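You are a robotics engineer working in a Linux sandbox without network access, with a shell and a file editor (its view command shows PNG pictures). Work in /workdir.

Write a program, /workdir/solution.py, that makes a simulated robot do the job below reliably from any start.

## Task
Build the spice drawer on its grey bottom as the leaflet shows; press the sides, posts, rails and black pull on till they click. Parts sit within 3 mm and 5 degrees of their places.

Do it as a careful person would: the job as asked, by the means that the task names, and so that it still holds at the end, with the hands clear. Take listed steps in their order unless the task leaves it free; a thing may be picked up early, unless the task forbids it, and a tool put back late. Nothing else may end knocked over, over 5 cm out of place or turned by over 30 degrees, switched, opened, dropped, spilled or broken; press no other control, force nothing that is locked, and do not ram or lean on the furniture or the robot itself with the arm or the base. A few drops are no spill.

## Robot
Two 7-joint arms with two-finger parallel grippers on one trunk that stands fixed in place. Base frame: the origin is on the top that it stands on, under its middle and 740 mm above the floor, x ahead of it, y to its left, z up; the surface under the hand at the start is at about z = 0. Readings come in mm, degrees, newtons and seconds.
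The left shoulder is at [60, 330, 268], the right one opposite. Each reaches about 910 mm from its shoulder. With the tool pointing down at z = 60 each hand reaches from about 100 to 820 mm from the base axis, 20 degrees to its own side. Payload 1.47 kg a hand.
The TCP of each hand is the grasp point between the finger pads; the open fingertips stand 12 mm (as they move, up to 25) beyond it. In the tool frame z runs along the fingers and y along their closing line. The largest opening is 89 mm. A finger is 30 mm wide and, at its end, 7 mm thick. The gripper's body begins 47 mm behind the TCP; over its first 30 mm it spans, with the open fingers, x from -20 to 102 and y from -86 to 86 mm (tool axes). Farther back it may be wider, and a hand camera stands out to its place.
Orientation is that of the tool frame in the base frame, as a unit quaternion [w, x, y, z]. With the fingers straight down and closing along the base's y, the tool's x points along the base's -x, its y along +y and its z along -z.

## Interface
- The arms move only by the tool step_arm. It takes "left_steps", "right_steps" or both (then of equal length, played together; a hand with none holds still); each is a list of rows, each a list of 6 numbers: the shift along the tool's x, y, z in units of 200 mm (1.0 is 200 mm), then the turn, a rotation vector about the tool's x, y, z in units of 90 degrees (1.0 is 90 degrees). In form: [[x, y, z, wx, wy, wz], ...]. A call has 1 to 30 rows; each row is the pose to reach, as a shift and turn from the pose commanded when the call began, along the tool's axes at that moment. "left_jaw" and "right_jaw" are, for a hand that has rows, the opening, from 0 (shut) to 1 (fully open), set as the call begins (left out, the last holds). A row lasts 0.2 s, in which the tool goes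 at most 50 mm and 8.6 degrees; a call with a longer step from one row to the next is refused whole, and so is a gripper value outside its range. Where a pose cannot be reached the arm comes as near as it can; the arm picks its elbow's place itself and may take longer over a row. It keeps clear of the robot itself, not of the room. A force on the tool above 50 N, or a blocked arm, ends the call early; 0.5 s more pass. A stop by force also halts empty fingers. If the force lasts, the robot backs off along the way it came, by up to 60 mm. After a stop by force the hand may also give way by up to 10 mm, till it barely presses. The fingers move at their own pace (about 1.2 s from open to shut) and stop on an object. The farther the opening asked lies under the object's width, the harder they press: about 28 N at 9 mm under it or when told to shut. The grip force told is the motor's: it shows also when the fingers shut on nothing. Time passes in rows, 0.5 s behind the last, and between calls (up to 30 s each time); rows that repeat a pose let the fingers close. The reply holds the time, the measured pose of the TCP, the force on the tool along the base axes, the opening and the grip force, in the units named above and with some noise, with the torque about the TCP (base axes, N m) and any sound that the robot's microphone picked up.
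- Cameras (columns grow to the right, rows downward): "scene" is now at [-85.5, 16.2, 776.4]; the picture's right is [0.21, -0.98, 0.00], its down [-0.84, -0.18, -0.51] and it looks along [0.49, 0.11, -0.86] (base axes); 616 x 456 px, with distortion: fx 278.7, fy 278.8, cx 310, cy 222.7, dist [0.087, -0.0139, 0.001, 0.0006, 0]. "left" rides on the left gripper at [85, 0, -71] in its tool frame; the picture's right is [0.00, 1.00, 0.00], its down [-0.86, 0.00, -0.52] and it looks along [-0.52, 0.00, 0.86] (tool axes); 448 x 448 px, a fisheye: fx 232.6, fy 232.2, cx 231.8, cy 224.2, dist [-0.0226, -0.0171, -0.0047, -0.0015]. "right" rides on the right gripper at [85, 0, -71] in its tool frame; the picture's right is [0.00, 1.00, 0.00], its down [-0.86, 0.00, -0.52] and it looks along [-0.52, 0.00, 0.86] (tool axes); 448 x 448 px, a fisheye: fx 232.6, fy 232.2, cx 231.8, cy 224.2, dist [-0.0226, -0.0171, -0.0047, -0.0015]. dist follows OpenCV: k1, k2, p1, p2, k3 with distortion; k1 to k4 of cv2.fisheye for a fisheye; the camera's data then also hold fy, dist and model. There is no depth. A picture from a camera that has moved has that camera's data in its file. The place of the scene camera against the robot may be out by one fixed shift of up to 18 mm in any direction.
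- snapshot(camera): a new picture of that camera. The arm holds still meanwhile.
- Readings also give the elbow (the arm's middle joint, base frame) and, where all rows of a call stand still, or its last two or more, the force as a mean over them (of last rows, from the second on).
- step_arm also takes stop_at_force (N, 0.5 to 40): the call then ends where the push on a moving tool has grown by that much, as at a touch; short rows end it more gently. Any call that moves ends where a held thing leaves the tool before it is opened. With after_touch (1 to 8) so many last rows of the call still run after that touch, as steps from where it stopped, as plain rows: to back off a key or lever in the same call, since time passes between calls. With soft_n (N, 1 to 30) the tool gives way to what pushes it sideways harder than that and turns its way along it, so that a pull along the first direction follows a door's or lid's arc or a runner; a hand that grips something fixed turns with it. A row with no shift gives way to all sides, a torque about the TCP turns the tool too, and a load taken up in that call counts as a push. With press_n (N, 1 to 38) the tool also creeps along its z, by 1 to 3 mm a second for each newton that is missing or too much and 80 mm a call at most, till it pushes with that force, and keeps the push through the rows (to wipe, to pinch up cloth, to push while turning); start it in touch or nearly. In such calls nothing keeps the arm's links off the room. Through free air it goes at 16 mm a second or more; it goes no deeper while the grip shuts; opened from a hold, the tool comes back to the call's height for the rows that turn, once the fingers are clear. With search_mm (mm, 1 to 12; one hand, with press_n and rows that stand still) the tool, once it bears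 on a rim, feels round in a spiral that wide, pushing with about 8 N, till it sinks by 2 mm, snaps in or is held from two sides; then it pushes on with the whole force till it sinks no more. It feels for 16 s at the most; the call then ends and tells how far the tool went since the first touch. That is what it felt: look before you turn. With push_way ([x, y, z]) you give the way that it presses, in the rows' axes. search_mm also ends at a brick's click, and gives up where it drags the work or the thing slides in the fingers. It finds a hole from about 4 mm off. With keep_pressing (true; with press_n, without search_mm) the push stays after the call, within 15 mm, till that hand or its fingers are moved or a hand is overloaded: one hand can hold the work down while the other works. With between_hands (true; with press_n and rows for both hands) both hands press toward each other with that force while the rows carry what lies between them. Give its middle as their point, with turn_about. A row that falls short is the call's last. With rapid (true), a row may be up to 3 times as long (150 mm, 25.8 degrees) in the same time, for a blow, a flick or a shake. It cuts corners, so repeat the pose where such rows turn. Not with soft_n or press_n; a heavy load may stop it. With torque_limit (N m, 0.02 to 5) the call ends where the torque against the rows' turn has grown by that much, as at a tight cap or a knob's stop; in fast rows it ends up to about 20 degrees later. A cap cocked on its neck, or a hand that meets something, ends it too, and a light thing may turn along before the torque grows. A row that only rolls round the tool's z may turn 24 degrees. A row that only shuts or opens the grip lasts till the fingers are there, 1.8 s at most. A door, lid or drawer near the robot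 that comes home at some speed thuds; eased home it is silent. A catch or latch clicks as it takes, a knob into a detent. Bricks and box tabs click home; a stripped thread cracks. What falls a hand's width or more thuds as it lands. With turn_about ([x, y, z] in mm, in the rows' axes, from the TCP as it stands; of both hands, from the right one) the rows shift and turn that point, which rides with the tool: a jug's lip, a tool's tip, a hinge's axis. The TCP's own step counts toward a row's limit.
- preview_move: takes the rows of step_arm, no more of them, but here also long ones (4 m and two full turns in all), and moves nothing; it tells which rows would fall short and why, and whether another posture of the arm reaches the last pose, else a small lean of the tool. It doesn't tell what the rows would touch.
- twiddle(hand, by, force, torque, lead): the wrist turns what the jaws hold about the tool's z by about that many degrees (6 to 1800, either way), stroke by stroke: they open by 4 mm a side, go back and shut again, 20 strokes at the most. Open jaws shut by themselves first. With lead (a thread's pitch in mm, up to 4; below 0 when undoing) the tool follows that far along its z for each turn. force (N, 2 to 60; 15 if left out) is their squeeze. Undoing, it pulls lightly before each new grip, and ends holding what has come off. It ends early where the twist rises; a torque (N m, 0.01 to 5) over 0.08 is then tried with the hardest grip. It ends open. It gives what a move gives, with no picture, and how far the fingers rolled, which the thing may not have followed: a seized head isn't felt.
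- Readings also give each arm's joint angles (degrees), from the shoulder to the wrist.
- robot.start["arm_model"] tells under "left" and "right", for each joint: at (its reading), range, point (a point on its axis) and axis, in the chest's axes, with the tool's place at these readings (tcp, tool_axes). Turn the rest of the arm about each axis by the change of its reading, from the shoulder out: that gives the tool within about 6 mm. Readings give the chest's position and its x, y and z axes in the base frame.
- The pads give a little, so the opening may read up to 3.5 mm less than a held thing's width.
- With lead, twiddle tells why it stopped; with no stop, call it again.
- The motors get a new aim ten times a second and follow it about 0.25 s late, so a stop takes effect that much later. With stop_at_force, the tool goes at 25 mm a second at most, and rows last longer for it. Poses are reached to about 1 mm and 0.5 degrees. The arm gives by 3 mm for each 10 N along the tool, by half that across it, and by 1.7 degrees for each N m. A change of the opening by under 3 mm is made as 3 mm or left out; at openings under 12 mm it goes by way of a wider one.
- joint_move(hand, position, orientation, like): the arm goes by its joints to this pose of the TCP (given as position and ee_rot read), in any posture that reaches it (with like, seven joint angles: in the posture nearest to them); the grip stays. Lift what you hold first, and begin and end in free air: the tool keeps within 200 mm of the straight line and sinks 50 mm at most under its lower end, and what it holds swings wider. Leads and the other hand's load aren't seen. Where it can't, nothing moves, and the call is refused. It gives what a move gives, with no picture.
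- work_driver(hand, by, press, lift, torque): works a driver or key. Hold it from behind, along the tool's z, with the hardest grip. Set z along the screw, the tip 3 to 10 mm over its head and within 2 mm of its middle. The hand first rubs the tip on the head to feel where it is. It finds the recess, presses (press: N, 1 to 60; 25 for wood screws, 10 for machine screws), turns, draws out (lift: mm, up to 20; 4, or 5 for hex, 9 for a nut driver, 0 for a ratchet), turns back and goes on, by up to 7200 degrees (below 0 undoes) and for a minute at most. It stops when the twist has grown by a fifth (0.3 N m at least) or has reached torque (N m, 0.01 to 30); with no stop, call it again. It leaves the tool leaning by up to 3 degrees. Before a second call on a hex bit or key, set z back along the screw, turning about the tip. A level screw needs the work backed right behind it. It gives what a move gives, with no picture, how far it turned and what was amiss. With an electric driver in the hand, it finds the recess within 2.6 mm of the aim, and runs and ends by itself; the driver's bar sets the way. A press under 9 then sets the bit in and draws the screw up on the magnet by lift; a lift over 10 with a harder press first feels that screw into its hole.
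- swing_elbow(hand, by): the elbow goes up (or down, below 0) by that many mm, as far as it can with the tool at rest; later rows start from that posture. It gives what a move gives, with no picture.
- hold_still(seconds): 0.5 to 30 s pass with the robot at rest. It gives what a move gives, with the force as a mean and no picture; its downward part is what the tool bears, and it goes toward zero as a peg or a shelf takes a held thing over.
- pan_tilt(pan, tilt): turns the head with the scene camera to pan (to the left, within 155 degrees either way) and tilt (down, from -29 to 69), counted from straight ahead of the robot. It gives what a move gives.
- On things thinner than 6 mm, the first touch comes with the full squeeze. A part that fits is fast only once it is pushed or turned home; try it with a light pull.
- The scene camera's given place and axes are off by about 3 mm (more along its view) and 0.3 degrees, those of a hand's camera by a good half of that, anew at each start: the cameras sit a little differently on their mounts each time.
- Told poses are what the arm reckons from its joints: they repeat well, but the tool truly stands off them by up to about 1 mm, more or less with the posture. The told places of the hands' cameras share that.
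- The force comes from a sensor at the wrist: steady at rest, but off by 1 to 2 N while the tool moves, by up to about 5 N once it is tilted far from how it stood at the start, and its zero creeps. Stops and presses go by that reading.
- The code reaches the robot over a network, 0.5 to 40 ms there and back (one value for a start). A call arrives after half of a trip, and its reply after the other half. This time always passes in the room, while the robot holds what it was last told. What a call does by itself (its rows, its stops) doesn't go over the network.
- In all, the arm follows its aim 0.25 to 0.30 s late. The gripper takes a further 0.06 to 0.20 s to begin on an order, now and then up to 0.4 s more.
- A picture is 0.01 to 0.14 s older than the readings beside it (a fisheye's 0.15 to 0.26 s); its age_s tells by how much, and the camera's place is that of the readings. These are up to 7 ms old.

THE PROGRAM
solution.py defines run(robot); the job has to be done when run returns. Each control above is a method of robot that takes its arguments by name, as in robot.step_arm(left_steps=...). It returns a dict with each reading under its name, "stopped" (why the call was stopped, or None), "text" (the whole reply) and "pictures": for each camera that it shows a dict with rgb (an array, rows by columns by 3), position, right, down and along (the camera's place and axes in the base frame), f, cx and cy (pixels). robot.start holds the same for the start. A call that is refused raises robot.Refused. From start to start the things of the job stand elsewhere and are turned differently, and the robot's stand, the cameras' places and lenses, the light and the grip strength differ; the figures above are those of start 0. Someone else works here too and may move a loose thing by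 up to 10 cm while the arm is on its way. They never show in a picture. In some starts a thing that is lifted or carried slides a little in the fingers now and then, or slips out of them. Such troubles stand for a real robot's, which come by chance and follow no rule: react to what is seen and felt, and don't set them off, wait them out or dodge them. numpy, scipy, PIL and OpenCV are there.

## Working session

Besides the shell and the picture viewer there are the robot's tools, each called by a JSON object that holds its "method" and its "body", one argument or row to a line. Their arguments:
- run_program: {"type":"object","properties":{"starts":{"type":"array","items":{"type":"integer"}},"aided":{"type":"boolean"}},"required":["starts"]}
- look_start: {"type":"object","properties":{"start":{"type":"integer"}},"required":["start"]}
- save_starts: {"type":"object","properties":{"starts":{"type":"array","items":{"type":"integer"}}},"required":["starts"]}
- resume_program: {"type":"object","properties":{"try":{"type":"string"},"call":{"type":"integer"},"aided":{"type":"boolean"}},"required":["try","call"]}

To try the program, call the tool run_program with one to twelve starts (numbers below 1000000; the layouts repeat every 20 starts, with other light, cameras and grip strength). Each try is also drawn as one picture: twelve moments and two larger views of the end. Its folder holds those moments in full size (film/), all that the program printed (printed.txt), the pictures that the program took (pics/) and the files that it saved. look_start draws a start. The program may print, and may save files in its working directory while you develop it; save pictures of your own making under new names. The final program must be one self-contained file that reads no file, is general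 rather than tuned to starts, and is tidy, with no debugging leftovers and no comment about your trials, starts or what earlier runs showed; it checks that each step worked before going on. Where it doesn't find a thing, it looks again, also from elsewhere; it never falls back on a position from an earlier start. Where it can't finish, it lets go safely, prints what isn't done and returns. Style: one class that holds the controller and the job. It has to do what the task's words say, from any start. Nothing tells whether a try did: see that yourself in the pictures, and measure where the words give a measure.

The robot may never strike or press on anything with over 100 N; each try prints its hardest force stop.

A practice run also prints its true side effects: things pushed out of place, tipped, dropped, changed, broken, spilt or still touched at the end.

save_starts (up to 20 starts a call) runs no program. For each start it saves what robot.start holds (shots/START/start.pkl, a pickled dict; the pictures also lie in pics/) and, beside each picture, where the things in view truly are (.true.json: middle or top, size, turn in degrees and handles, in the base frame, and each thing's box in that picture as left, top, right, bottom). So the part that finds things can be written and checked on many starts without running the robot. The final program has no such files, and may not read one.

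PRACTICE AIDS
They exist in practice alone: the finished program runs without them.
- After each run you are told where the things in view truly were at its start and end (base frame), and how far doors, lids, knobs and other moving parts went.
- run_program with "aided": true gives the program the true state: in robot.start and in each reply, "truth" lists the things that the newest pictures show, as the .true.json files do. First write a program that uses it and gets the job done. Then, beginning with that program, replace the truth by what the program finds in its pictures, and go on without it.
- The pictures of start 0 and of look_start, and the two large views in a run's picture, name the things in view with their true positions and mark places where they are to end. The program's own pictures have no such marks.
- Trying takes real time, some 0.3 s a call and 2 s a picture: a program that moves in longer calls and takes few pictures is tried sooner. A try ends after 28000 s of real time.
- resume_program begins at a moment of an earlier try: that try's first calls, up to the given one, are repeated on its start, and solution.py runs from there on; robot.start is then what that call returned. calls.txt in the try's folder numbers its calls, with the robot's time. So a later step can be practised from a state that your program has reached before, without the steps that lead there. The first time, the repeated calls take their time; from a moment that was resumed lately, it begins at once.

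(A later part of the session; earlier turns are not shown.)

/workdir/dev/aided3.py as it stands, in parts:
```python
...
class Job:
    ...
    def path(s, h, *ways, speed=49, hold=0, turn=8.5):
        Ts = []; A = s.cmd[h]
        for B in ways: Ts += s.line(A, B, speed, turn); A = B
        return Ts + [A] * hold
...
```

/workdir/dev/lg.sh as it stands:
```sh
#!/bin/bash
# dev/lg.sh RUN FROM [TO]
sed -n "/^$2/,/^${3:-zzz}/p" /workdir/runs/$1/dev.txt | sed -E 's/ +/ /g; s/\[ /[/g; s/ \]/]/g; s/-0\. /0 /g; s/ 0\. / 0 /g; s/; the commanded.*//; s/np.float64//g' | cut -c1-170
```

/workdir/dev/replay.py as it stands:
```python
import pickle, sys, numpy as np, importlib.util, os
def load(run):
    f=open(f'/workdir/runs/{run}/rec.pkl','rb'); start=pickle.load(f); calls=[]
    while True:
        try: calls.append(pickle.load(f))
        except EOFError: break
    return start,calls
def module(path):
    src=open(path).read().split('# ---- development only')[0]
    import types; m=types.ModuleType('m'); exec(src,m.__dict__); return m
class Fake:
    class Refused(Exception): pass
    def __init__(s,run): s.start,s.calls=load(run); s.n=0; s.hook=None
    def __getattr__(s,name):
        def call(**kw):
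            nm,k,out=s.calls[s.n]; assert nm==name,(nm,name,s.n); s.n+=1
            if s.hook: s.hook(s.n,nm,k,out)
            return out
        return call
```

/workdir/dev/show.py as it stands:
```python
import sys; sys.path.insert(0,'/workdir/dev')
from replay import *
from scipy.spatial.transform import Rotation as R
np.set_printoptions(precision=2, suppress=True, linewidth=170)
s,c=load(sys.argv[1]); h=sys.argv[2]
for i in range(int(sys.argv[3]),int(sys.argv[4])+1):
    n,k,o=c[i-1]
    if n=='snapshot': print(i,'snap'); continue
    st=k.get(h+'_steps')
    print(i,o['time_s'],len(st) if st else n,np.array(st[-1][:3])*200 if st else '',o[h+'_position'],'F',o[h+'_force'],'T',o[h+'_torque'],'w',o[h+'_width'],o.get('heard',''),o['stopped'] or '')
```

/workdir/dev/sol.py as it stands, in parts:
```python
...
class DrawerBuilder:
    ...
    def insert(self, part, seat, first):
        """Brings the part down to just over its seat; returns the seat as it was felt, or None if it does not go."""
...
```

View /workdir/runs/018_start28/film.png

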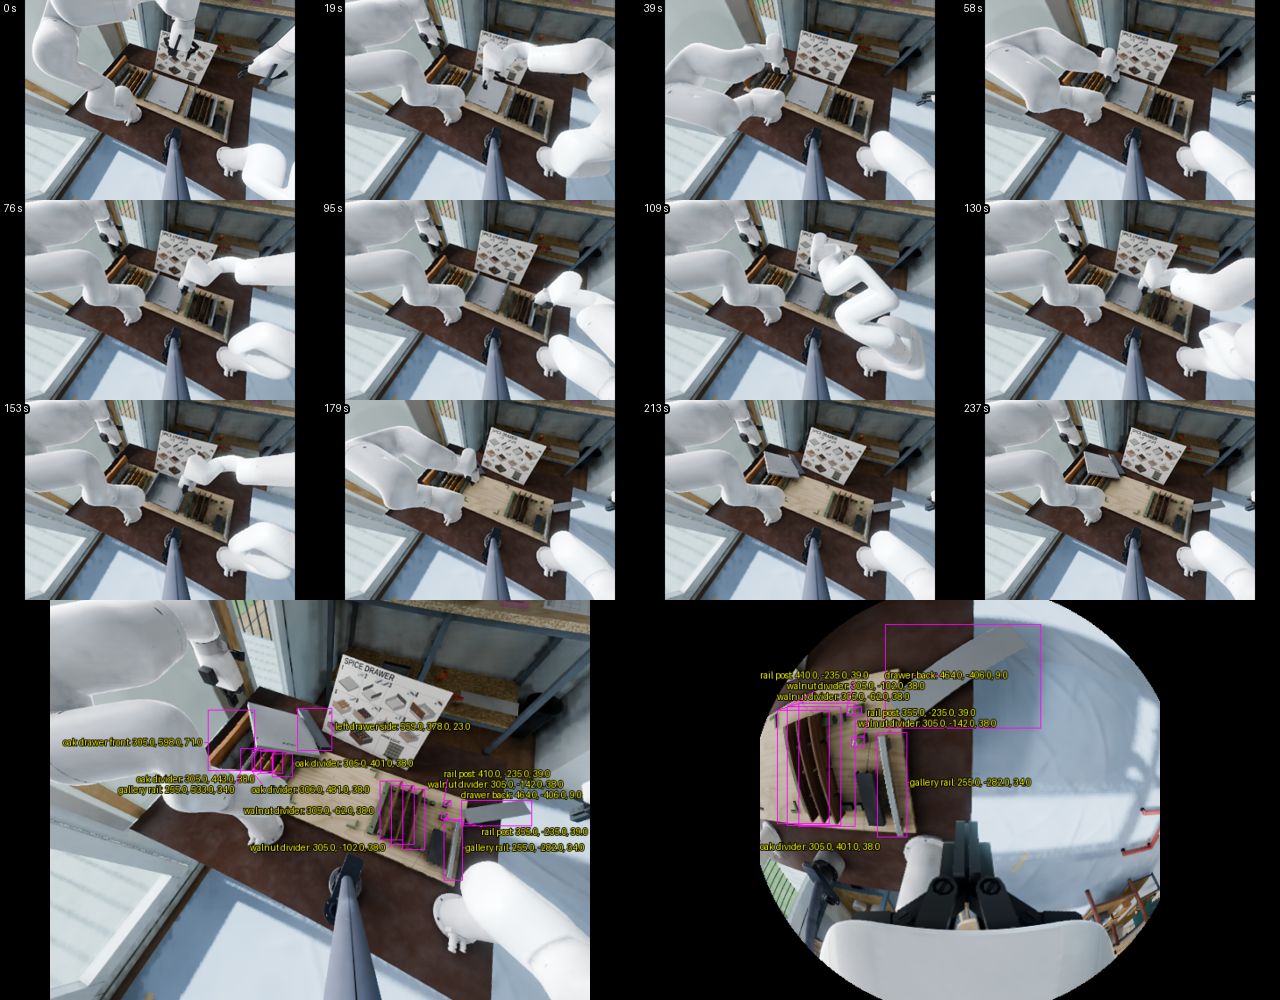

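```bash
cd /workdir; dev/lg.sh 018_start28 "left side" | grep -v -E "mount" | cut -c1-140| head -66; python dev/show.py 018_start28 right 116 120; python dev/show.py 018_start28 right 95 101
```

```text
left side 36.9 #20
 fit <genexpr> [-0.62 -0.97 -0.14 0 0. -0.1] 0.74 78
 held #27 True kept 0.82 [0.11 0.13] slid 0.84 [0.13 1.08 0.13]
 TRUE left drawer side [1.6 0.1 -32.5] tilt 0 size [14.0, 260.0, 66.0] z [33.0, 99.0]
 held #29 True kept 0.83 [0.24 0.18] slid 0.83 [0.26 0.16 -0.16]
 TRUE left drawer side [1.3 0.4 -32.3] tilt 0 size [14.0, 260.0, 66.0] z [57.0, 123.0]
 fit see_drawer [-0.55 -0.2 0.05 0 0 0.07] 0.86 55
 fit see_drawer [0 0.01 0 0 0 -0.] 0.87 55
 #30 insert err [-0.31 0.39 -0.3 -0.23 0 0.37] [0. 0.2 -3.2]
 #31 insert err [0.79 0.29 0.1 -0.23 -0.12 -0.2] [0.1 0.3 -3.3]
 #33 press [0.4 -0.2 -1.] [0.5 -1.1 1.7]
 #34 press [-0.5 0 -3.8] [1.5 -1.5 0.9]
 #35 press [-0.6 -0.2 -7.4] [1.8 -0.6 -0.2]
 felt [-0.61 -0.21 0 0. 0 -0.] grip [-0.22 0 0.34 0 0 0.]
 #37 press [0.5 -0.1 0.6] [0.1 -0.1 4.8]
 #38 press [0.3 -0.3 0.4] [-1.1 -0.2 14.4]
 heard snap 57.0
 #39 press [0.2 -0.3 -0.6] [-0.3 -1.3 17.3]
 #40 press [0.1 -0.3 -0.7] [-3.3 -1.5 27.7]
 fit see_drawer [-0.25 -0.16 -0.72 0.02 0 -0.05] 0.80 174
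 fit see_drawer [0.01 -0.82 -0.08 0 0. -0.02] 0.83 96
 fit check [0.01 0.83 0.07 0 0.15 0.] 0.85 78
right side 63.3 #45
 fit <genexpr> [-0.97 -0.86 -0.06 0 0. -0.09] 0.80 78
 held #52 True kept 0.67 [0.09 -0.12] slid 0.80 [0.14 3.62 1.01]
 TRUE right drawer side [1.5 0.2 -32.3] tilt 1 size [14.0, 260.0, 66.0] z [32.0, 98.0]
 held #54 True kept 0.69 [0.57 0.24] slid 0.82 [0.53 2.71 0.69]
 TRUE right drawer side [1. -0.2 -31.6] tilt 1 size [14.0, 260.0, 66.0] z [56.0, 123.0]
 fit see_drawer [-0.75 0.19 -0.31 -0.01 0 0.14] 0.87 55
 fit see_drawer [-0.01 -0.01 -0.01 0 0 0.01] 0.87 49
 #55 insert err [0.44 -0.52 0.25 0.23 0 0.23] [-0.2 0 -3.2]
 #56 insert err [0.14 -0.62 -0.05 0.23 0 0.23] [-0.3 0.1 -3.1]
 #58 press [-0.4 0.3 -1.] [0.1 0.1 0.7]
 #59 press [-0.5 0.5 -1.1] [-1.4 -2.2 7.7]
 #60 press [-1.1 -0.6 -5.4] [0.1 1.7 0.1]
 felt [-1.06 -0.62 0 0. 0 0.] grip [-0.07 0 0.46 0 0 0.]
 #62 press [-0.1 0.3 0.6] [-0.2 -0.6 5.5]
 #63 press [-0.1 0.4 0.4] [-0.1 -1.1 13.7]
 heard snap 85.5
 #64 press [0. 0.6 -0.6] [-0.3 -0.6 17.5]
 #65 press [-0.1 0.6 -0.7] [-1.5 -2.8 26.4]
 fit see_drawer [-0.47 -0.14 -0.09 0 -0.01 -0.05] 0.82 139
 fit see_drawer [0.03 0 -0.02 0 0 -0.] 0.88 30
 fit check [-0.06 -0.02 0.03 0 0.03 0.01] 0.80 78
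back 92.3 #70
 fit <genexpr> [-0.67 0 -0.07 0 0. 0.14] 0.62 62
 held #77 True kept 0.78 [0.1 0.3] slid 0.78 [0.23 0.03 -0.34]
 TRUE drawer back [0.6 0 -27.7] tilt 0 size [241.0, 12.0, 56.0] z [31.0, 88.0]
 held #79 True kept 0.73 [-0.06 -0.47] slid 0.74 [-0.96 -0.65 0.52]
 TRUE drawer back [1.2 -0.8 -28.4] tilt 0 size [241.0, 12.0, 56.0] z [113.0, 169.0]
 fit see_drawer [0.65 -0.11 0.24 -0.01 0 -0.01] 0.87 77
 fit see_drawer [-0.19 0.02 -0.01 0 0. 0.] 0.87 35
 #80 insert err [-0.1 0.3 -0.49 0.08 0.08 0.03] [0.4 0.3 1.9]
 #81 insert err [0.3 0.1 0.41 0.08 0.08 0.03] [-0.1 0.4 2.]
 #82 g56 aim -1.5 0.0 0.0 6.0 -1.1 | is -1.2 -0.5 0.0 5.4 -1.1 | F 0.2 0.1 0.2 0.6 0.3
 #83 g56 aim -1.5 0.0 0.0 6.0 -3.3 | is -1.2 -0.6 -0.1 5.5 -2.3 | F 0.1 0.1 0.5 0.3 0.2
 heard pop 109.1
 #84 g56 aim 0.1 0.1 0.1 -1.1 -3.3 | is 0.4 0.5 0.3 -0.9 -2.9 | F 0.5 0.9 0.1 1.6 -0.6
 #85 g56 aim 0.7 0.9 0.1 -1.1 -3.3 | is 0.1 0.8 -0.1 -2.2 -2.3 | F -0.3 -0.0 -0.0 0.2 0.0
 #86 g56 aim 0.6 0.9 0.1 -2.2 -3.3 | is 0.3 0.4 0.2 -2.9 -3.0 | F -0.4 0.4 0.1 0.3 0.0
 #87 g56 aim 0.5 0.9 0.1 -3.3 -3.3 | is 0.4 0.4 0.2 -3.4 -3.5 | F -0.5 0.3 0.0 0.4 0.1
 #88 insert err [-0.02 -0.2 0.14 -0.08 0.11 0.14] [0.4 -0.3 0.6]
 felt [0. 0.52 0 0. 0 -0.19] grip [0.45 0 -10.45 0 -0.35 0.]
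 #90 press [0.1 -0.1 -0.6] [-0.1 -0.7 2.1]
 #91 press [-0.2 0 -0.6] [0.5 -0.8 4.1]
 push_home right side
116 153.8 1 [0. 0. 0.] [322.0, 45.8, 127.4] F [-0.3, 0.3, 0.1] T [-0.03, -0.05, -0.02] w 0.0  
117 155.2 4 [-0.64  0.49 12.23] [321.6, 45.5, 115.6] F [-0.4, 0.4, 0.0] T [-0.06, -0.06, -0.02] w 0.0  
118 156.5 4 [-0.2   0.24  5.81] [321.8, 46.1, 111.2] F [-1.1, -0.6, 3.8] T [-0.09, 0.0, -0.02] w 0.0  
119 157.8 3 [-1.11  1.56  3.68] [321.8, 46.0, 111.2] F [0.0, 0.5, -0.7] T [-0.05, -0.01, -0.02] w 0.0 pop stopped in row 3 (right hand): the force on the tool passed its limit at 72 N (the readings are from after the stop); the commanded pose is now the measured one
120 158.6 1 [ -0.37   0.56 -10.  ] [321.9, 45.3, 122.2] F [-0.3, 0.1, -0.1] T [-0.02, -0.05, -0.02] w 0.0 thud, thud, thud 
95 123.8 1 [0. 0. 0.] [322.7, 45.6, 127.0] F [-0.2, -0.3, 0.3] T [0.04, -0.04, 0.0] w 0.0  
96 125.2 4 [-1.1   0.26 12.04] [320.9, 45.6, 115.1] F [-0.1, 0.2, -0.2] T [-0.03, -0.02, -0.02] w 0.0  
97 126.3 3 [0.17 0.28 5.56] [320.8, 46.2, 111.6] F [-1.4, 0.3, 3.7] T [-0.01, 0.09, -0.02] w 0.0  
98 127.4 3 [-1.15  1.49  3.68] [320.9, 46.1, 111.6] F [-3.0, -0.3, 11.4] T [-0.06, 0.16, -0.03] w 0.0 snap 
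99 128.6 3 [-1.06  1.24  3.68] [320.9, 46.1, 111.5] F [-2.7, -1.2, 19.9] T [-0.09, 0.21, 0.0] w 0.0  
100 129.5 2 [ 1.65 -2.22 -7.28] [320.8, 45.9, 111.6] F [-1.0, 1.0, 4.5] T [0.03, 0.04, -0.04] w 0.0 pop 
101 130.2 1 [  0.7   -0.69 -11.7 ] [321.2, 45.6, 121.6] F [-0.3, 0.2, 0.2] T [-0.02, -0.05, 0.0] w 0.0  
```

```bash
cd /workdir; for r in 24 28 32 33 37 40; do echo == $r; grep -E "^[a-zL]|heard|STOP|SET DOWN|push_home|SHORT|felt None" runs/018_start$r/dev.txt | sed -E 's/ +/ /g; s/ heard//; s/STOP stopped in row [0-9]+ \((left|right) hand\): the /STOP:/; s/force on the tool changed.*/touch/; s/; the commanded.*//; s/ grip .*//; s/ divider//' | tr '\n' ';' ; echo; done
```

```text
== 24
left side 35.6 #20; SET DOWN #27; STOP:touch; snap 63.4;right side 69.8 #52; snap 90.8;back 97.1 #77;front 123.0 #100; SET DOWN #107; STOP:touch; pop 148.6; snap 150.8; pop 154.4; push_home left side; snap 174.3; pop 177.1; push_home right side; push_home left side; snap 202.9; pop 205.0; push_home right side; push_home left side; snap 235.2;oak 1 242.5 #194;oak 2 270.4 #217;oak 3 299.6 #243; pop 315.8; push_home left side; snap 331.8;walnut 1 336.9 #275; pop 355.8; snap 356.5; pop 357.2; push_home right side; snap 374.3;walnut 2 381.2 #312; pop 399.4; push_home right side; snap 419.1;walnut 3 425.6 #349; pop 443.1; push_home right side; snap 464.5;post 1 471.2 #387; snap 494.3;post 2 499.5 #411; pop 525.7; snap 527.4; push_home post 2; push_home right side; snap 554.0;post 3 559.3 #466; pop, snap 595.2; snap 601.6;post 4 606.5 #513; pop 625.2; snap 629.1; push_home post 4; push_home left side; snap 656.4;left rail 661.7 #561; push_home left rail; snap 700.1;right rail 705.2 #600; push_home right rail; snap 741.7;pull 747.0 #637; SET DOWN #646; STOP:touch; pop 786.0; push_home pull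; snap 799.5; push_home right rail; push_home left rail; push_home pull; pop 885.4; push_home right rail; push_home left rail; push_home pull; push_home right rail; push_home left rail;
== 28
left side 36.9 #20; snap 57.0;right side 63.3 #45; snap 85.5;back 92.3 #70; pop 109.1; push_home right side; snap 127.4; pop 129.5; push_home left side; push_home right side; pop 157.8; STOP:force on the tool passed its limit at 72 N (the readings are from after the stop); thud, thud, thud 158.6; push_home left side; push_home right side; push_home left side;
== 32
left side 37.8 #20; snap 58.5;right side 65.4 #45; snap 88.2;back 94.5 #70; pop 113.1; pop, snap 115.4; snap 116.2; pop 117.0; push_home right side; snap 134.7;front 142.0 #109;oak 1 172.5 #132;oak 2 202.0 #156;oak 3 232.3 #183;walnut 1 259.0 #206; pop 279.6; push_home right side; snap 300.8;walnut 2 307.7 #245;walnut 3 343.1 #278; SET DOWN #285; STOP:touch; SET DOWN #292; STOP:touch; SET DOWN #299; STOP:touch; SET DOWN #306; STOP:touch; SET DOWN #313; STOP:touch; SET DOWN #320; STOP:touch;
== 33
left side 35.7 #20; snap 55.6;right side 61.5 #45; snap 82.9;back 89.2 #70; pop, pop 109.1; push_home right side; snap 122.7; push_home left side; snap 137.9;front 147.2 #113; pop 165.9; push_home left side; push_home right side; snap 201.2; pop 203.5; push_home left side; push_home right side; snap 234.4; pop 236.7; push_home left side; push_home right side; snap 266.2; pop 269.0;
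== 37
left side 36.4 #20; snap 56.4;right side 63.0 #45; STOP:held thing left the tool;LOST right side #54;
== 40
left side 35.8 #20; snap 56.0; pop 58.1; snap 59.7;right side 62.0 #45; snap 83.0;back 89.3 #70; pop 106.0; snap, pop 110.0; snap 110.8; pop 112.3; push_home right side; snap 131.7;front 138.7 #111; pop 157.4; snap, pop 158.2; push_home left side; push_home right side; snap 194.6;oak 1 205.2 #158;oak 2 235.1 #184;oak 3 262.3 #208;walnut 1 289.0 #231; pop 307.0; pop 307.9; push_home right side; snap 328.2; push_home left side; snap 344.7;walnut 2 354.6 #283; pop 375.9; push_home right side; push_home left side; snap 417.9;walnut 3 429.0 #342;post 1 464.9 #375; pop 482.1; snap 486.8; push_home post 1; push_home right side; snap 512.8;post 2 518.2 #420; pop 539.7; snap 544.4; push_home post 2; push_home right side; snap 570.6;post 3 575.8 #471; pop 601.2; snap 604.0; pop 610.2; snap 615.9; push_home post 3; push_home left side; snap 641.4;post 4 646.8 #536; pop 663.9; snap 666.5; push_home post 4; push_home left side; snap 692.7;left rail 698.1 #580; snap 737.6;right rail 743.5 #625; snap 766.1;pull 772.1 #650; SHORT ["right hand out of reach, approached as far as the arm can: row 1 (row 1: the arm would meet the robot's body; short by 3.0 mm and 0.0 degrees)"]; SHORT ["right hand out of reach, approached as far as the arm can: row 2 (row 2: the arm would meet the robot's body; short by 7.0 mm and 0.0 degrees)"]; SHORT ["right hand out of reach, approached as far as the arm can: row 1 (row 1: the arm would meet the robot's body; short by 4.0 mm and 0.0 degrees)"]; SHORT ["right hand out of reach, approached as far as the arm can: row 1 (row 1: the arm would meet the robot's body; short by 3.0 mm and 0.0 degrees)"]; SHORT ["right hand out of reach, approached as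 far as the arm can: row 1 (row 1: the arm would meet the robot's body; short by 3.0 mm and 0.0 degrees)"]; SHORT ["right hand out of reach, approached as far as the arm can: row 1 (row 1: the arm would meet the robot's body; short by 4.0 mm and 0.0 degrees)"];
```

```bash
cd /workdir; dev/lg.sh 018_start24 "left rail" | grep -v -E "mount|fit see" | awk '/press/{n=split($0,a,/[][ ]+/); printf "%s(%s|%s,%s,%s) ", (p?"":"\n"a[2]), a[6],a[7],a[8],a[9]; p=1; next} {if(/heard/){printf "<%s> ",$2} else {p=0; printf "\n%s",$0}}' | cut -c1-700 | head -70; python - <<'E'
import sys,glob; sys.path.insert(0,'dev')
from replay import *
for r in (24,40,33):
    s,c=load(f'018_start{r}'); print([ (i,list(o)) for i,(n,k,o) in enumerate(c) if n=='snapshot'][:1], [o['text'] for n,k,o in c if n=='snapshot'][:1])
E
```

```text
left rail 661.7 #561
 fit <genexpr> [-1.1 -0.34 0.03 0 0. -0.04] 0.85 46
 held #568 True kept 0.71 [-0.51 -0.16] slid 0.75 [-0.66 2.5 1.02]
 TRUE gallery rail [0.9 -0.9 -6.3] tilt 0 size [12.0, 210.0, 13.0] z [44.0, 57.0]
 held #570 True kept 0.72 [-0.39 0.12] slid 0.79 [1.21 -6.79 -0.89]
 TRUE gallery rail [0 -0.7 -6.] tilt 0 size [12.0, 210.0, 13.0] z [145.0, 158.0]
 #571 insert err [0.91 0.55 -0.26 0 -0.34 0.16] [0.4 -0.1 -1.3]
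 #572 insert err [-0.23 0.25 -0.36 0 0.23 0.16] [0.1 0.1 -1.]
#574(-1.3|0,-0.9,1.) (-4.3|0,-2.8,1.5) (-6.7|-1.,0,4.6) (-6.7|-0.3,-1.7,7.2) (-6.8|-2.6,-0.3,12.4) 
 felt [-0.01 -0.55 0 0. 0 0.] grip [0.11 0 3.27 0 0 0.]
#581(-0.1|-1.3,0.3,3.) (-0.2|-2.2,0,9.4) (-0.3|-1.7,-0.1,16.4) (-0.4|-2.4,1.5,22.) (-0.4|-4.7,0.8,27.) 
 push_home left rail
#592(0.5|-1.9,0.8,4.7) (0.4|-1.3,-1.1,11.3) (0.3|-2.7,0,17.3) <snap> (-0.5|-2.6,-0.9,22.8) (-0.5|-1.8,1.2,30.) 
 fit check [0.68 0.31 0.38 0 -0.22 -0.04] 0.77 46
right rail 705.2 #600
 fit <genexpr> [-0.56 0.39 -0.17 0 0. 0.08] 0.83 46
 held #607 True kept 0.72 [-0.24 0.11] slid 0.73 [1.23 -8.25 -1.42]
 TRUE gallery rail [1.4 -0.2 -6.] tilt 0 size [12.0, 210.0, 13.0] z [42.0, 55.0]
 held #609 True kept 0.74 [-0.5 0.44] slid 0.81 [-0.34 2.68 1.66]
 TRUE gallery rail [1.3 0.5 -5.7] tilt 0 size [12.0, 210.0, 13.0] z [145.0, 159.0]
 #610 insert err [0.42 -0.01 0.21 0 -0.11 0.06] [0.2 -0.2 -0.6]
 #611 insert err [-0.18 -0.11 0.01 0 -0.11 0.06] [-0.1 0.2 -0.9]
#613(-0.9|-0.9,0.3,2.4) (-0.9|-1.3,0.6,8.8) (-4.2|1.1,3.3,1.5) 
 felt [-0.49 0.29 0 0. 0 -0.] grip [0.45 0 4.37 0 0 0.]
#617(-0.2|0.3,0,3.8) (-0.3|0.5,0,10.6) (-0.4|-0.9,0,17.9) (-0.5|-1.5,0.4,23.4) (-0.6|-2.3,-0.3,25.6) 
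 push_home right rail
#628(0.5|-0.4,-0.4,3.3) (0.4|-1.2,0.5,10.9) (0.3|-1.7,-0.8,16.3) (0.1|-2.9,-1.,23.2) <snap> (-0.6|-0.7,-0.1,27.5) (-0.7|-4.2,-2.8,36.5) 
 fit check [-0.35 -0.89 0.42 0 -0.16 0.07] 0.86 46
pull 747.0 #637
 fit <genexpr> [0.36 0.46 -0.17 0 0. -0.16] 0.65 32
 held #644 True kept 0.71 [-0.71 0.46] slid 0.78 [-2.55 -1.61 0.96]
 TRUE edge pull [0.5 0.5 -6.9] tilt 1 size [120.0, 38.0, 14.0] z [41.0, 56.0]
 held #646 False kept 0.51 [-0.19 -0.77] slid 0.80 [-1.84 -4.65 0.37]
 TRUE oak drawer front [3.4 36.7 -89.9] tilt 1 size [290.0, 36.0, 103.0] z [23.0, 126.0]
 SET DOWN #646
 STOP stopped in row 14 (right hand): the force on the tool changed by as much as was asked
 held #653 True kept 0.71 [0.78 0.28] slid 0.81 [-1.11 -1.94 1.02]
 TRUE edge pull [1.5 -0.4 -6.7] tilt 0 size [120.0, 38.0, 14.0] z [41.0, 55.0]
 held #655 True kept 0.67 [0.73 0.14] slid 0.79 [0.34 -1.02 0.39]
 TRUE oak drawer front [3.5 36.9 -89.2] tilt 1 size [290.0, 36.0, 103.0] z [23.0, 126.0]
 #656 insert err [-0.19 -0.41 0.42 0.08 -0.08 -0.16] [0.6 0.2 -0.8]
 #657 insert err [0.01 0.29 -0.28 0.08 -0.08 -0.16] [-0.1 0 -0.8]
#659(2.7|-4.,-2.,10.5) (-2.1|-0.9,0.5,0.6) (-4.6|-0.5,0.4,0.3) (-6.2|0.3,0,0.2) 
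 felt [1.51 -0.32 0 0. 0 0.] grip [-0.35 0 4.27 0 0 0.]<pop> 
#666(2.9|-3.1,-3.4,10.9) (2.4|-1.6,2.,15.5) (1.8|-4.3,-2.6,24.4) 
 push_home pull
#675(3.|-1.3,-2.4,11.2) (2.9|-0.6,1.3,15.5) <snap> (1.7|-1.5,-0.3,22.) (1.6|-3.6,0.2,30.3) (1.6|-3.3,0.1,36.) (1.5|-4.,-1.,44.6) 
 push_home right rail
#686(-0.6|-1.5,-0.4,3.1) (-0.7|0.,-0.2,9.5) (-0.7|-0.5,-1.7,15.6) (-0.7|-2.3,-1.8,23.4) (-0.7|-2.7,-1.5,28.7) (-0.7|-3.7,-2.,31.1) (-0.9|-1.2,0.3,3.4) (-0.9|-2.6,1.,10.6) (-1.|-2.8,-1.3,17.) (-1.|-4.1,-1.9,24.8) (-1.|-1.8,-1.6,29.2) (-0.6|1.1,-0.8,2.4) (-0.7|-0.1,-2.1,9.) (-0.7|0.3,-1.9,15.4) (-0.7|-1.,-1.9,22.8) (-0.7|-1.6,-1.5,28.) (-0.7|-2.2,-2.,30.2) 
 push_home left rail
#715(-0.4|0.1,-0.1,2.1) (-0.4|-1.,-0.4,8.3) (-0.4|-0.1,1.6,15.5) (-0.5|-1.8,1.3,23.1) (-0.5|-2.5,0.5,28.4) (-0.5|-3.5,1.1,30.8) (-0.4|-0.5,0,2.1) (-0.5|-1.,-0.2,8.3) (-0.5|-2.2,0.1,16.2) (-0.6|0.8,-0.1,20.5) (-0.6|-3.6,0.2,29.7) (-0.6|1.4,0.2,2.2) (-0.7|-0.2,-0.3,8.2) (-0.7|-2.,1.1,16.) (-0.7|-0.9,0.7,22.) (-0.7|-1.7,2.,28.) (-0.7|-2.3,0.7,29.6) 
 push_home pull
#744(1.9|-2.2,-2.8,9.) <pop> (1.8|1.6,2.8,12.8) (1.7|-1.,0,21.5) (1.6|0.6,3.4,28.) (1.6|-1.9,1.,34.9) (1.5|-1.6,1.6,42.3) (1.5|-2.1,3.,44.) (1.5|-2.6,2.3,46.) 
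 push_home right rail
#757(-0.8|-1.3,-0.3,3.5) (-0.8|-2.7,0.2,11.7) (-0.8|-1.,1.3,16.2) (-0.8|-3.,-0.4,25.3) (-0.9|-4.6,0,33.6) (-0.9|-2.1,1.2,38.4) (-0.9|-3.9,-0.6,47.7) (-0.8|0.1,0.1,2.) (-0.9|-1.3,-0.2,9.) (-0.9|-1.1,0.2,14.8) (-1.|-2.4,-2.2,23.8) (-0.9|-0.2,0,30.6) (-1.|-1.3,-0.1,38.9) (-1.|-1.3,0.6,44.6) (-0.6|-1.2,-0.4,3.1) (-0.6|0.9,0.9,8.) (-0.7|-3.9,-1.2,18.4) (-0.7|-2.7,0.2,25.7) (-0.7|-0.6,1.6,30.5) (-0.8|-3.3,0.1,40.) (-0.8|-4.2,1.3,46.3) 
 push_home left rail
#790(-0.5|-0.8,0.1,2.4) (-0.5|-2.4,0,10.4) (-0.5|-0.2,1.2,15.2) (-0.6|-4.6,1.2,24.2) (-0.6|-3.4,0.7,30.8) (-0.6|-4.,0.1,36.2) (-0.6|-3.2,2.3,43.4) (-0.6|-4.1,0.6,45.2) (-0.3|-1.3,0.7,4.2) (-0.4|-2.3,-1.,10.4) (-0.4|-2.7,1.2,16.8) (-0.5|-1.,1.9,23.8) (-0.5|-2.2,2.2,31.7) (-0.5|-2.3,1.7,37.2) (-0.5|-3.5,2.1,45.2) (-0.7|-1.6,0.9,3.3) (-0.7|-0.8,2.,9.9) (-0.7|-1.4,1.4,15.2) (-0.7|-2.8,1.3,22.7) (-0.7|-2.,0.6,29.6) (-0.8|-3.9,2.3,37.3) (-0.8|-4.,1.6,42.4) (-0.7|-3.6,2.2,45.8) 
 push_home pull
#825(1.8|-2.8,-3.,9.2) (1.7|-1.4,-0.2,14.) (1.6|-1.1,0.6,21.2) (1.5|0.1,1.7,26.6) (1.4|-2.,1.4,34.8) (1.4|-1.2,2.,39.8) (1.4|-2.9,2.4,45.6) 
 push_home right rail
#837(-0.6|-1.4,-0.5,3.2) (-0.7|-1.5,0.3,9.4) (-0.7|-3.,-1.2,18.2) (-0.7|-2.5,-0.4,25.4) (-0.8|-4.2,0.2,33.8) (-0.7|-1.8,1.4,38.5) (-0.8|-3.4,0,47.2) (-0.7|-0.1,-0.9,3.4) (-0.8|0.9,-0.3,9.9) (-0.8|0.7,0.2,16.1) (-0.9|-3.5,-0.2,25.8) (-0.9|-1.4,0,32.9) (-0.9|-1.5,0.5,38.7) (-0.9|-2.7,0.1,47.1) (-0.7|-0.6,-0.9,2.7) (-0.8|-1.6,-0.4,9.5) (-0.8|-3.3,0.1,17.9) (-0.8|-2.7,1.,25.3) (-0.8|-0.8,0.9,30.9) (-0.9|-2.7,1.6,39.4) (-0.9|-3.4,0.8,45.8) 
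 push_home left rail
#870(-0.4|-0.3,0.8,2.6) (-0.4|-0.7,0.4,9.6) (-0.4|-1.2,-0.2,15.4) (-0.5|-2.9,1.8,23.9) (-0.5|-1.5,1.4,30.6) (-0.5|-2.,0.8,36.2) (-0.5|-3.5,0.8,44.3) (-0.6|1.,1.1,1.7) (-0.7|-0.5,0.8,8.6) (-0.7|-1.8,1.3,16.6) (-0.8|-2.,0.8,22.2) (-0.8|-3.2,1.,30.1) (-0.8|-1.3,1.2,37.1) (-0.8|-1.5,0.6,42.6) (-0.8|-3.6,1.7,47.4) (-0.7|0.6,0.8,2.4) (-0.8|-1.,0.1,8.6) (-0.8|-0.4,1.3,15.6) (-0.8|-2.1,1.5,23.4) (-0.8|-2.6,1.,28.8) (-0.9|-4.1,2.7,36.7) (-0.8|-3.3,2.2,43.3) (-0.9|-4.,0.9,45.2) 
[(3, ['stopped', 'text', 'taken', 'truth', 'pictures'])] ['taken']
[(3, ['stopped', 'text', 'taken', 'truth', 'pictures'])] ['taken']
[(3, ['stopped', 'text', 'taken', 'truth', 'pictures'])] ['taken']
```

```bash
cd /workdir; for r in 24 28 32 33 37 40; do echo == $r; grep -A1 -E "^   held" runs/018_start$r/dev.txt | grep -v '^--' | sed -E 's/ +/ /g; s/\[ /[/g; s/ \]/]/g; s/ size.*//' | paste - - | awk '{$1=""; print}' | sed -E 's/TRUE (left |right |oak |gallery |edge |rail )?//; s/drawer |divider //' | grep -E "False|LOST|tilt [2-9]|post|rail|pull" | cut -c1-140; done
```

```text
== 24
 #27 False kept 0.43 [-0.06 -0.03] slid 0.80 [-0.46 -13.78 -0.07] side [1.4 -0.5 -49.6] tilt 0
 #107 False kept 0.32 [0.51 -1.26] slid 0.79 [-2.27 -14.42 0.53] front [-1.2 -8.8 -66.9] tilt 0
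 #394 True kept 0.65 [1.84 0.24] slid 0.66 [2.13 0.09 3.52] post [-0.5 -0.1 -19.8] tilt 0
 #396 True kept 0.60 [0.81 0.19] slid 0.66 [-0.6 -0.7 -3.59] post [0.1 -0.3 -19.8] tilt 0
 #418 True kept 0.62 [1.1 0.45] slid 0.69 [4.92 -5.13 0.21] post [0.2 0.2 -20.4] tilt 0
 #420 True kept 0.56 [0.23 -0.15] slid 0.58 [-0.51 -0.67 0.03] post [0.2 0.4 -19.3] tilt 1
 #473 True kept 0.57 [0.86 0.32] slid 0.60 [-2.98 -1.26 -3.85] post [0.2 -0.5 -20.1] tilt 1
 #475 True kept 0.62 [-0.09 0.13] slid 0.70 [-5.05 -4.93 -0.3] post [-0. 0. -19.7] tilt 0
 #520 True kept 0.52 [0.23 0.52] slid 0.64 [-6.58 -6.55 -2.51] post [0.1 -0.2 -20.3] tilt 0
 #522 True kept 0.47 [-0.93 0.23] slid 0.53 [-2.05 -6.09 -3.08] post [-0.7 0.2 -19.9] tilt 0
 #568 True kept 0.71 [-0.51 -0.16] slid 0.75 [-0.66 2.5 1.02] rail [0.9 -0.9 -6.3] tilt 0
 #570 True kept 0.72 [-0.39 0.12] slid 0.79 [1.21 -6.79 -0.89] rail [-0. -0.7 -6.] tilt 0
 #607 True kept 0.72 [-0.24 0.11] slid 0.73 [1.23 -8.25 -1.42] rail [1.4 -0.2 -6.] tilt 0
 #609 True kept 0.74 [-0.5 0.44] slid 0.81 [-0.34 2.68 1.66] rail [1.3 0.5 -5.7] tilt 0
 #644 True kept 0.71 [-0.71 0.46] slid 0.78 [-2.55 -1.61 0.96] pull [0.5 0.5 -6.9] tilt 1
 #646 False kept 0.51 [-0.19 -0.77] slid 0.80 [-1.84 -4.65 0.37] front [3.4 36.7 -89.9] tilt 1
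 #653 True kept 0.71 [0.78 0.28] slid 0.81 [-1.11 -1.94 1.02] pull [1.5 -0.4 -6.7] tilt 0
== 28
== 32
 #285 False kept 0.58 [0.2 0.17] slid 0.75 [-0.34 -12.14 -4.86] walnut [0.9 -1.1 -22.4] tilt 0
 #292 False kept 0.56 [1.08 -0.17] slid 0.75 [1.58 -12.5 -4.72] walnut [1.5 -1.1 -22.7] tilt 0
 #299 False kept 0.56 [-1.38 -0.06] slid 0.75 [5.86 -9.27 -2.76] walnut [-1.2 -0.3 -22.4] tilt 0
 #306 False kept 0.49 [-0.03 -0.09] slid 0.74 [-6.18 -8.69 -1.97] walnut [-8.1 -0.6 -22.4] tilt 0
 #313 False kept 0.58 [-0.01 0.32] slid 0.73 [-1.18 -11.81 -4.74] walnut [-2. -1.1 -22.7] tilt 0
 #320 False kept 0.54 [-1.21 0.5] slid 0.76 [-0.79 -12.59 -4.93] walnut [-1. -1. -22.2] tilt 0
== 33
== 37
 LOST side [-13.2 -72.1 -126.2] tilt 45
== 40
 #382 True kept 0.44 [-0.8 0.64] slid 0.59 [6.71 -4.53 0.17] post [0.2 0.1 -20.] tilt 0
 #384 True kept 0.63 [1.3 0.5] slid 0.70 [-8.76 -9.5 -0.17] post [-1. 0.9 -19.5] tilt 0
 #427 True kept 0.58 [0.47 0.42] slid 0.67 [4.98 -5.31 2.48] post [-1. 0.8 -20.2] tilt 1
 #429 True kept 0.60 [0.33 0.69] slid 0.63 [-3.33 -6.89 -2.94] post [-1.8 0.7 -20.1] tilt 0
 #478 True kept 0.77 [1.65 -0.26] slid 0.79 [2.97 0.76 3.03] post [0.2 -0.9 -20.1] tilt 0
 #480 True kept 0.71 [2.23 -0.3] slid 0.75 [-4.99 -7.53 3.96] post [0. -0.6 -20.2] tilt 1
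 #543 True kept 0.63 [1.36 -0.37] slid 0.70 [-0.12 -6.79 2.3] post [-1.2 -0.7 -19.9] tilt 0
 #545 True kept 0.62 [0.21 -0.24] slid 0.65 [-7.72 -5.64 3.57] post [-1.7 -0.7 -19.] tilt 0
 #587 True kept 0.83 [-0.59 0.42] slid 0.83 [-1.09 -0.69 -0.07] rail [-0.5 -0.6 -6.4] tilt 0
 #589 True kept 0.88 [0.43 0.28] slid 0.91 [2.17 -5.27 0.34] rail [-1. -0.5 -5.9] tilt 0
 #632 True kept 0.75 [-0.98 0.51] slid 0.81 [-1.12 0.66 1.88] rail [0.4 -0.4 -6.5] tilt 0
 #634 True kept 0.75 [-0.95 0.51] slid 0.78 [-0.84 1.85 1.21] rail [-0.8 0.7 -6.2] tilt 0
```

```bash
cd /workdir; for r in 24 32 33 40; do echo == $r; dev/lg.sh 018_start$r "back" "left rail" | awk '/push_home (left|right) side/{on=1; printf "\n%s ",$2; next} /press/&&on{n=split($0,a,/[][ ]+/); printf "%s(%s|%s,%s) ", (p?"":a[2]), a[6],a[8],a[9]; p=1; next} /heard/&&on{printf "<%s> ",$2; next} {on=0;p=0}' | cut -c1-220; echo; done
```

```text
== 24

left #144(0.2|-1.,4.4) <snap> (0.2|0.5,11.8) (0.2|0.5,19.4) <pop> 
right (0.3|-1.6,5.4) (0.2|0.3,12.3) (0.2|-1.5,18.7) (0.2|-1.9,27.2) (0.2|-1.2,29.8) 
left (-0.|0.7,2.2) <snap> (-0.|1.,11.1) (-0.|0.5,17.4) <pop> 
right (0.4|-0.9,5.6) (0.3|-1.4,13.) (0.4|-1.1,17.6) (0.3|-1.7,26.1) (0.3|-2.2,34.7) (0.3|-2.6,42.) (0.3|-3.1,43.7) (0.3|-3.8,46.) 
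left (-0.|0.5,3.8) (-0.1|-1.4,10.7) <snap> (-0.|1.,20.4) (-0.|0.2,25.4) 
left #268(0.1|0.6,4.3) (0.1|-1.6,10.2) <snap> (0.1|0.8,19.5) (-0.|0.8,28.2) 
right #306(0.5|-1.6,4.6) <snap> (0.4|-0.1,12.8) (0.5|-1.9,17.9) 
right #343(0.2|-1.3,6.3) <snap> (0.2|-1.3,12.9) (0.2|-1.2,18.4) 
right #380(0.4|-0.4,4.6) (0.3|0.9,10.8) <snap> (0.3|-1.5,20.) (0.3|-1.8,27.8) 
right #460(0.2|0.9,4.8) <snap> (0.2|0.6,11.9) (0.2|-1.3,17.6) 
left #554(-0.1|1.5,3.5) (-0.1|1.,10.3) <snap> (-0.1|1.1,18.8) (-0.1|1.1,26.1) 

== 32

right #102(0.7|-0.3,4.6) (0.7|-1.2,11.2) <snap> (0.8|-2.,18.5) (0.7|-2.2,23.8) 
right #239(0.7|-2.,5.) <snap> (0.8|-2.,11.7) (0.8|-3.1,19.3) 

== 33

right #95(-0.2|-0.4,3.3) <snap> (-0.2|-1.1,12.1) (-0.2|-1.,17.) (-0.3|-1.7,26.) (-0.3|-1.2,29.9) 
left (0.3|0.1,4.8) <snap> (-0.8|-1.6,8.8) (-0.8|0.4,18.2) 
left #140(-0.7|0.3,3.2) (-0.7|0.7,11.4) (-0.8|-0.2,17.8) (-0.8|0,27.2) (-0.8|0.4,28.7) (-0.8|0.8,31.3) 
right (-0.4|-0.2,3.5) (-0.5|1.,10.3) <snap> (-0.5|-1.2,17.4) (-0.5|-1.8,26.2) <pop> 
left (-0.6|0.4,3.4) (-0.6|-0.1,9.8) (-0.6|-0.3,17.8) (-0.7|-0.6,26.9) (-0.7|-0.4,34.8) (-0.7|-0.8,41.2) (-0.7|0.2,46.8) 
right (-0.3|-0.3,3.9) (-0.3|-1.2,11.) <snap> (-0.3|-1.8,19.9) (-0.3|-0.8,27.3) <pop> 
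left (-0.8|0.3,3.) (-0.8|0.5,11.5) (-0.9|0.4,17.9) (-0.9|0.3,27.2) (-0.9|0.3,33.5) (-0.9|2.3,42.4) (-0.9|1.4,47.1) 
right (-0.4|-0.8,4.7) <snap> (-0.4|-1.2,11.) (-0.4|-2.3,19.7) <pop> 

== 40

right #104(0.3|-0.6,3.7) (0.2|-2.2,11.3) <snap> (0.3|-3.6,20.4) (0.3|-3.1,26.) 
left #140(-0.7|0.4,2.5) (-0.8|-0.6,9.2) (-0.8|-0.5,16.8) (-0.8|0.8,23.6) (-0.8|0.1,32.3) 
right (0.5|-1.,4.3) <snap> (0.7|3.,10.1) (0.6|0.8,16.7) 
right <snap> #265(0.3|-1.,3.3) (0.3|0.1,10.4) (0.2|-3.2,20.1) (0.2|-2.1,25.4) (0.2|-3.7,33.) 
left (-0.9|0.7,1.5) <snap> (-0.7|-1.8,9.2) (-0.7|-1.1,15.) 
right #323(-0.4|-0.8,2.8) (-0.4|-0.6,10.1) (-0.4|-2.4,16.8) (-0.4|-3.4,25.3) (-0.5|-3.4,31.2) 
left (-0.6|-0.1,3.5) (-0.7|-2.,10.7) <snap> (-1.1|-1.2,17.9) (-1.1|-1.5,27.1) 
right #413(-0.5|1.,2.8) (-0.5|-0.6,9.7) <snap> (-0.5|-0.1,17.4) (-0.5|-1.1,26.5) 
right #465(-0.|-2.2,5.) <snap> (-0.|-2.1,11.5) (-0.|-3.5,20.5) 
left #530(-0.8|0,3.1) <snap> (-0.9|0.5,11.3) (-0.9|-0.4,17.9) 
left #573(-0.9|0.5,2.9) (-0.9|-0.5,8.7) <snap> (-0.9|1.1,18.5) (-0.9|-1.5,25.7) 
```

```bash
cd /workdir; dev/lg.sh 018_start33 "front" | grep -v -E "mount|fit see|press" | cut -c1-120 | head -24;  dev/lg.sh 018_start40 "post 1" "post 3" | grep -v -E "mount|fit see|held|TRUE" | cut -c1-100 | head -52
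```

```text
front 147.2 #113
 fit <genexpr> [0.16 0.51 0.03 0 0. 0.04] 0.84 126
 held #120 True kept 0.82 [0.09 0.48] slid 0.83 [-0.39 0.47 1.62]
 TRUE oak drawer front [0 -8.6 -51.2] tilt 1 size [290.0, 36.0, 103.0] z [35.0, 139.0]
 held #122 True kept 0.84 [-0.41 1.34] slid 0.85 [-0.35 -0.57 -0.57]
 TRUE oak drawer front [0.2 -8.5 -51.] tilt 0 size [290.0, 36.0, 103.0] z [113.0, 217.0]
 #123 insert err [0.13 -0.06 -0.17 -0.08 -0.08 0.08] [0.4 -0.2 -5.2]
 #124 insert err [0.13 -0.16 -0.47 -0.08 -0.08 0.08] [0.1 -0.2 -4.9]
 #125 g56 aim -1.5 0.0 0.0 6.0 -1.1 | is -1.8 -0.0 -0.4 6.0 -1.1 | F 0.2 0.1 0.1 0.2 -0.0
 #126 g56 aim -1.4 0.0 0.0 6.0 -3.3 | is -1.5 -0.0 -0.4 7.1 -2.7 | F 0.1 0.1 -0.5 0.0 0.0
 #127 g56 aim 0.1 -0.1 -0.1 -1.1 -3.3 | is -0.6 0.0 -0.4 -0.7 -4.1 | F 0.0 0.2 -0.1 0.0 0.2
 heard pop 165.9
 #128 g56 aim 0.1 -0.1 -0.1 -3.3 -3.3 | is 0.1 0.3 -0.4 -1.9 -3.2 | F 0.4 0.0 -0.1 0.5 0.2
 #129 insert err [0.56 -0.46 0.43 0 0.16 -0.07] [0. 2.7 0.6]
 felt [0 -0.11 0 0. 0 -0.02] grip [-0.03 0 -9.53 0 0 0.]
 push_home left side
 push_home right side
 heard snap 201.2
 heard pop 203.5
 push_home left side
 push_home right side
 heard snap 234.4
 heard pop 236.7
 push_home left side
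post 1 464.9 #375
 fit <genexpr> [-0.97 0.74 0.03 0 0 0.] 0.67 22
 #385 insert err [-0.62 0.58 -0.21 0.11 0 0.25] [0.1 -0.2 -0.]
 #386 insert err [0.08 -0.21 0.09 0 0.11 -0.2] [0 0.2 0.2]
 heard pop 482.1
 #388 press [0.5 0.2 -0.3] [-0.7 -1.6 3.8]
 #389 press [-0.8 -1.6 -4.3] [1.7 2. -1.]
 #390 press [-0.1 -0.9 -6.3] [-1.1 -0.5 1.]
 felt [-0.12 -0.91 0 0. 0 0.] grip [0.26 0 -0.33 0 0 0.]
 #392 press [0.1 0.2 1.1] [-2.4 -0.1 4.]
 heard snap 486.8
 #393 press [0.2 0 -0.1] [-0.9 0.3 9.7]
 #394 press [0.2 0.1 -0.2] [-2.1 -4.6 20.]
 push_home post 1
 #401 press [-0.2 0 -0.3] [-1.8 -0.1 3.3]
 #402 press [-0.3 0 -0.6] [-1.4 -2.7 11.3]
 #403 press [-0.3 -0.2 -0.7] [0.4 -0.1 15.5]
 #404 press [-0.2 -0.1 -0.8] [-3. -4.7 26.1]
 #405 press [-0.3 -0.3 -0.8] [-1.4 -2.3 30.1]
 #406 press [-0.2 -0.3 -0.7] [-2.6 -6.1 39.6]
 #407 press [-0.2 -0.4 -0.7] [-3.8 -5. 44.7]
 push_home right side
 #413 press [-0.1 0.7 -0.5] [-1.2 1. 2.8]
 #414 press [-0.2 0.6 -0.5] [-2.2 -0.6 9.7]
 heard snap 512.8
 #415 press [-0.1 0.5 -0.5] [-1.9 -0.1 17.4]
 #416 press [-0.1 0.4 -0.5] [-4. -1.1 26.5]
 fit check [0.54 0.37 0 0 0.02 -0.] 0.74 22
post 2 518.2 #420
 fit <genexpr> [0.01 1.06 0.01 0 0 0.] 0.64 22
 #430 insert err [1.16 -0.5 -0.51 -0.11 -0.11 -0.08] [-0.1 0.1 0.1]
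 #431 insert err [-0.14 -0.3 -0.01 -0.11 -0.11 -0.08] [0.1 -0.1 0.2]
 #433 press [0 0.2 1.6] [-1.8 -1.9 6.7]
 #434 press [-0.1 0.1 1.6] [-0.2 -0.6 8.9]
 #435 press [-0.1 0.1 1.6] [-0.2 -0.6 8.8]
 #436 press [-0.1 0.1 1.6] [-0.6 -1.3 11.]
 heard pop 539.7
 #439 press [0.1 0 -1.5] [0.2 0.1 -0.]
 #440 press [0.1 -0.3 -3.9] [0.4 -0.1 -0.3]
 #441 press [0.2 0 -5.2] [-0.1 -0.3 1.9]
 felt [1.56 0 0. 0 0. -0.] grip [0.28 0 -0.01 0 0 0.]
 #443 press [0.2 0.2 2.1] [-0.7 -1.6 7.]
 heard snap 544.4
 #444 press [0. -0.4 1.3] [-0.1 -2.9 12.3]
 #445 press [0. -0.4 1.2] [-0.8 -3.6 19.4]
 push_home post 2
 #452 press [-0.4 0.3 1.] [-1. -0.7 4.1]
 #453 press [-0.5 0.2 0.8] [-0.1 -1.2 11.1]
 #454 press [-0.6 0.1 0.8] [-0.1 -1.2 16.]
 #455 press [-0.6 0.1 0.7] [-0.8 -3.7 23.9]
 #456 press [-0.7 0.1 0.7] [-1.5 -4.1 30.8]
 #457 press [-0.8 0 0.6] [-1.6 -3.6 35.6]
```

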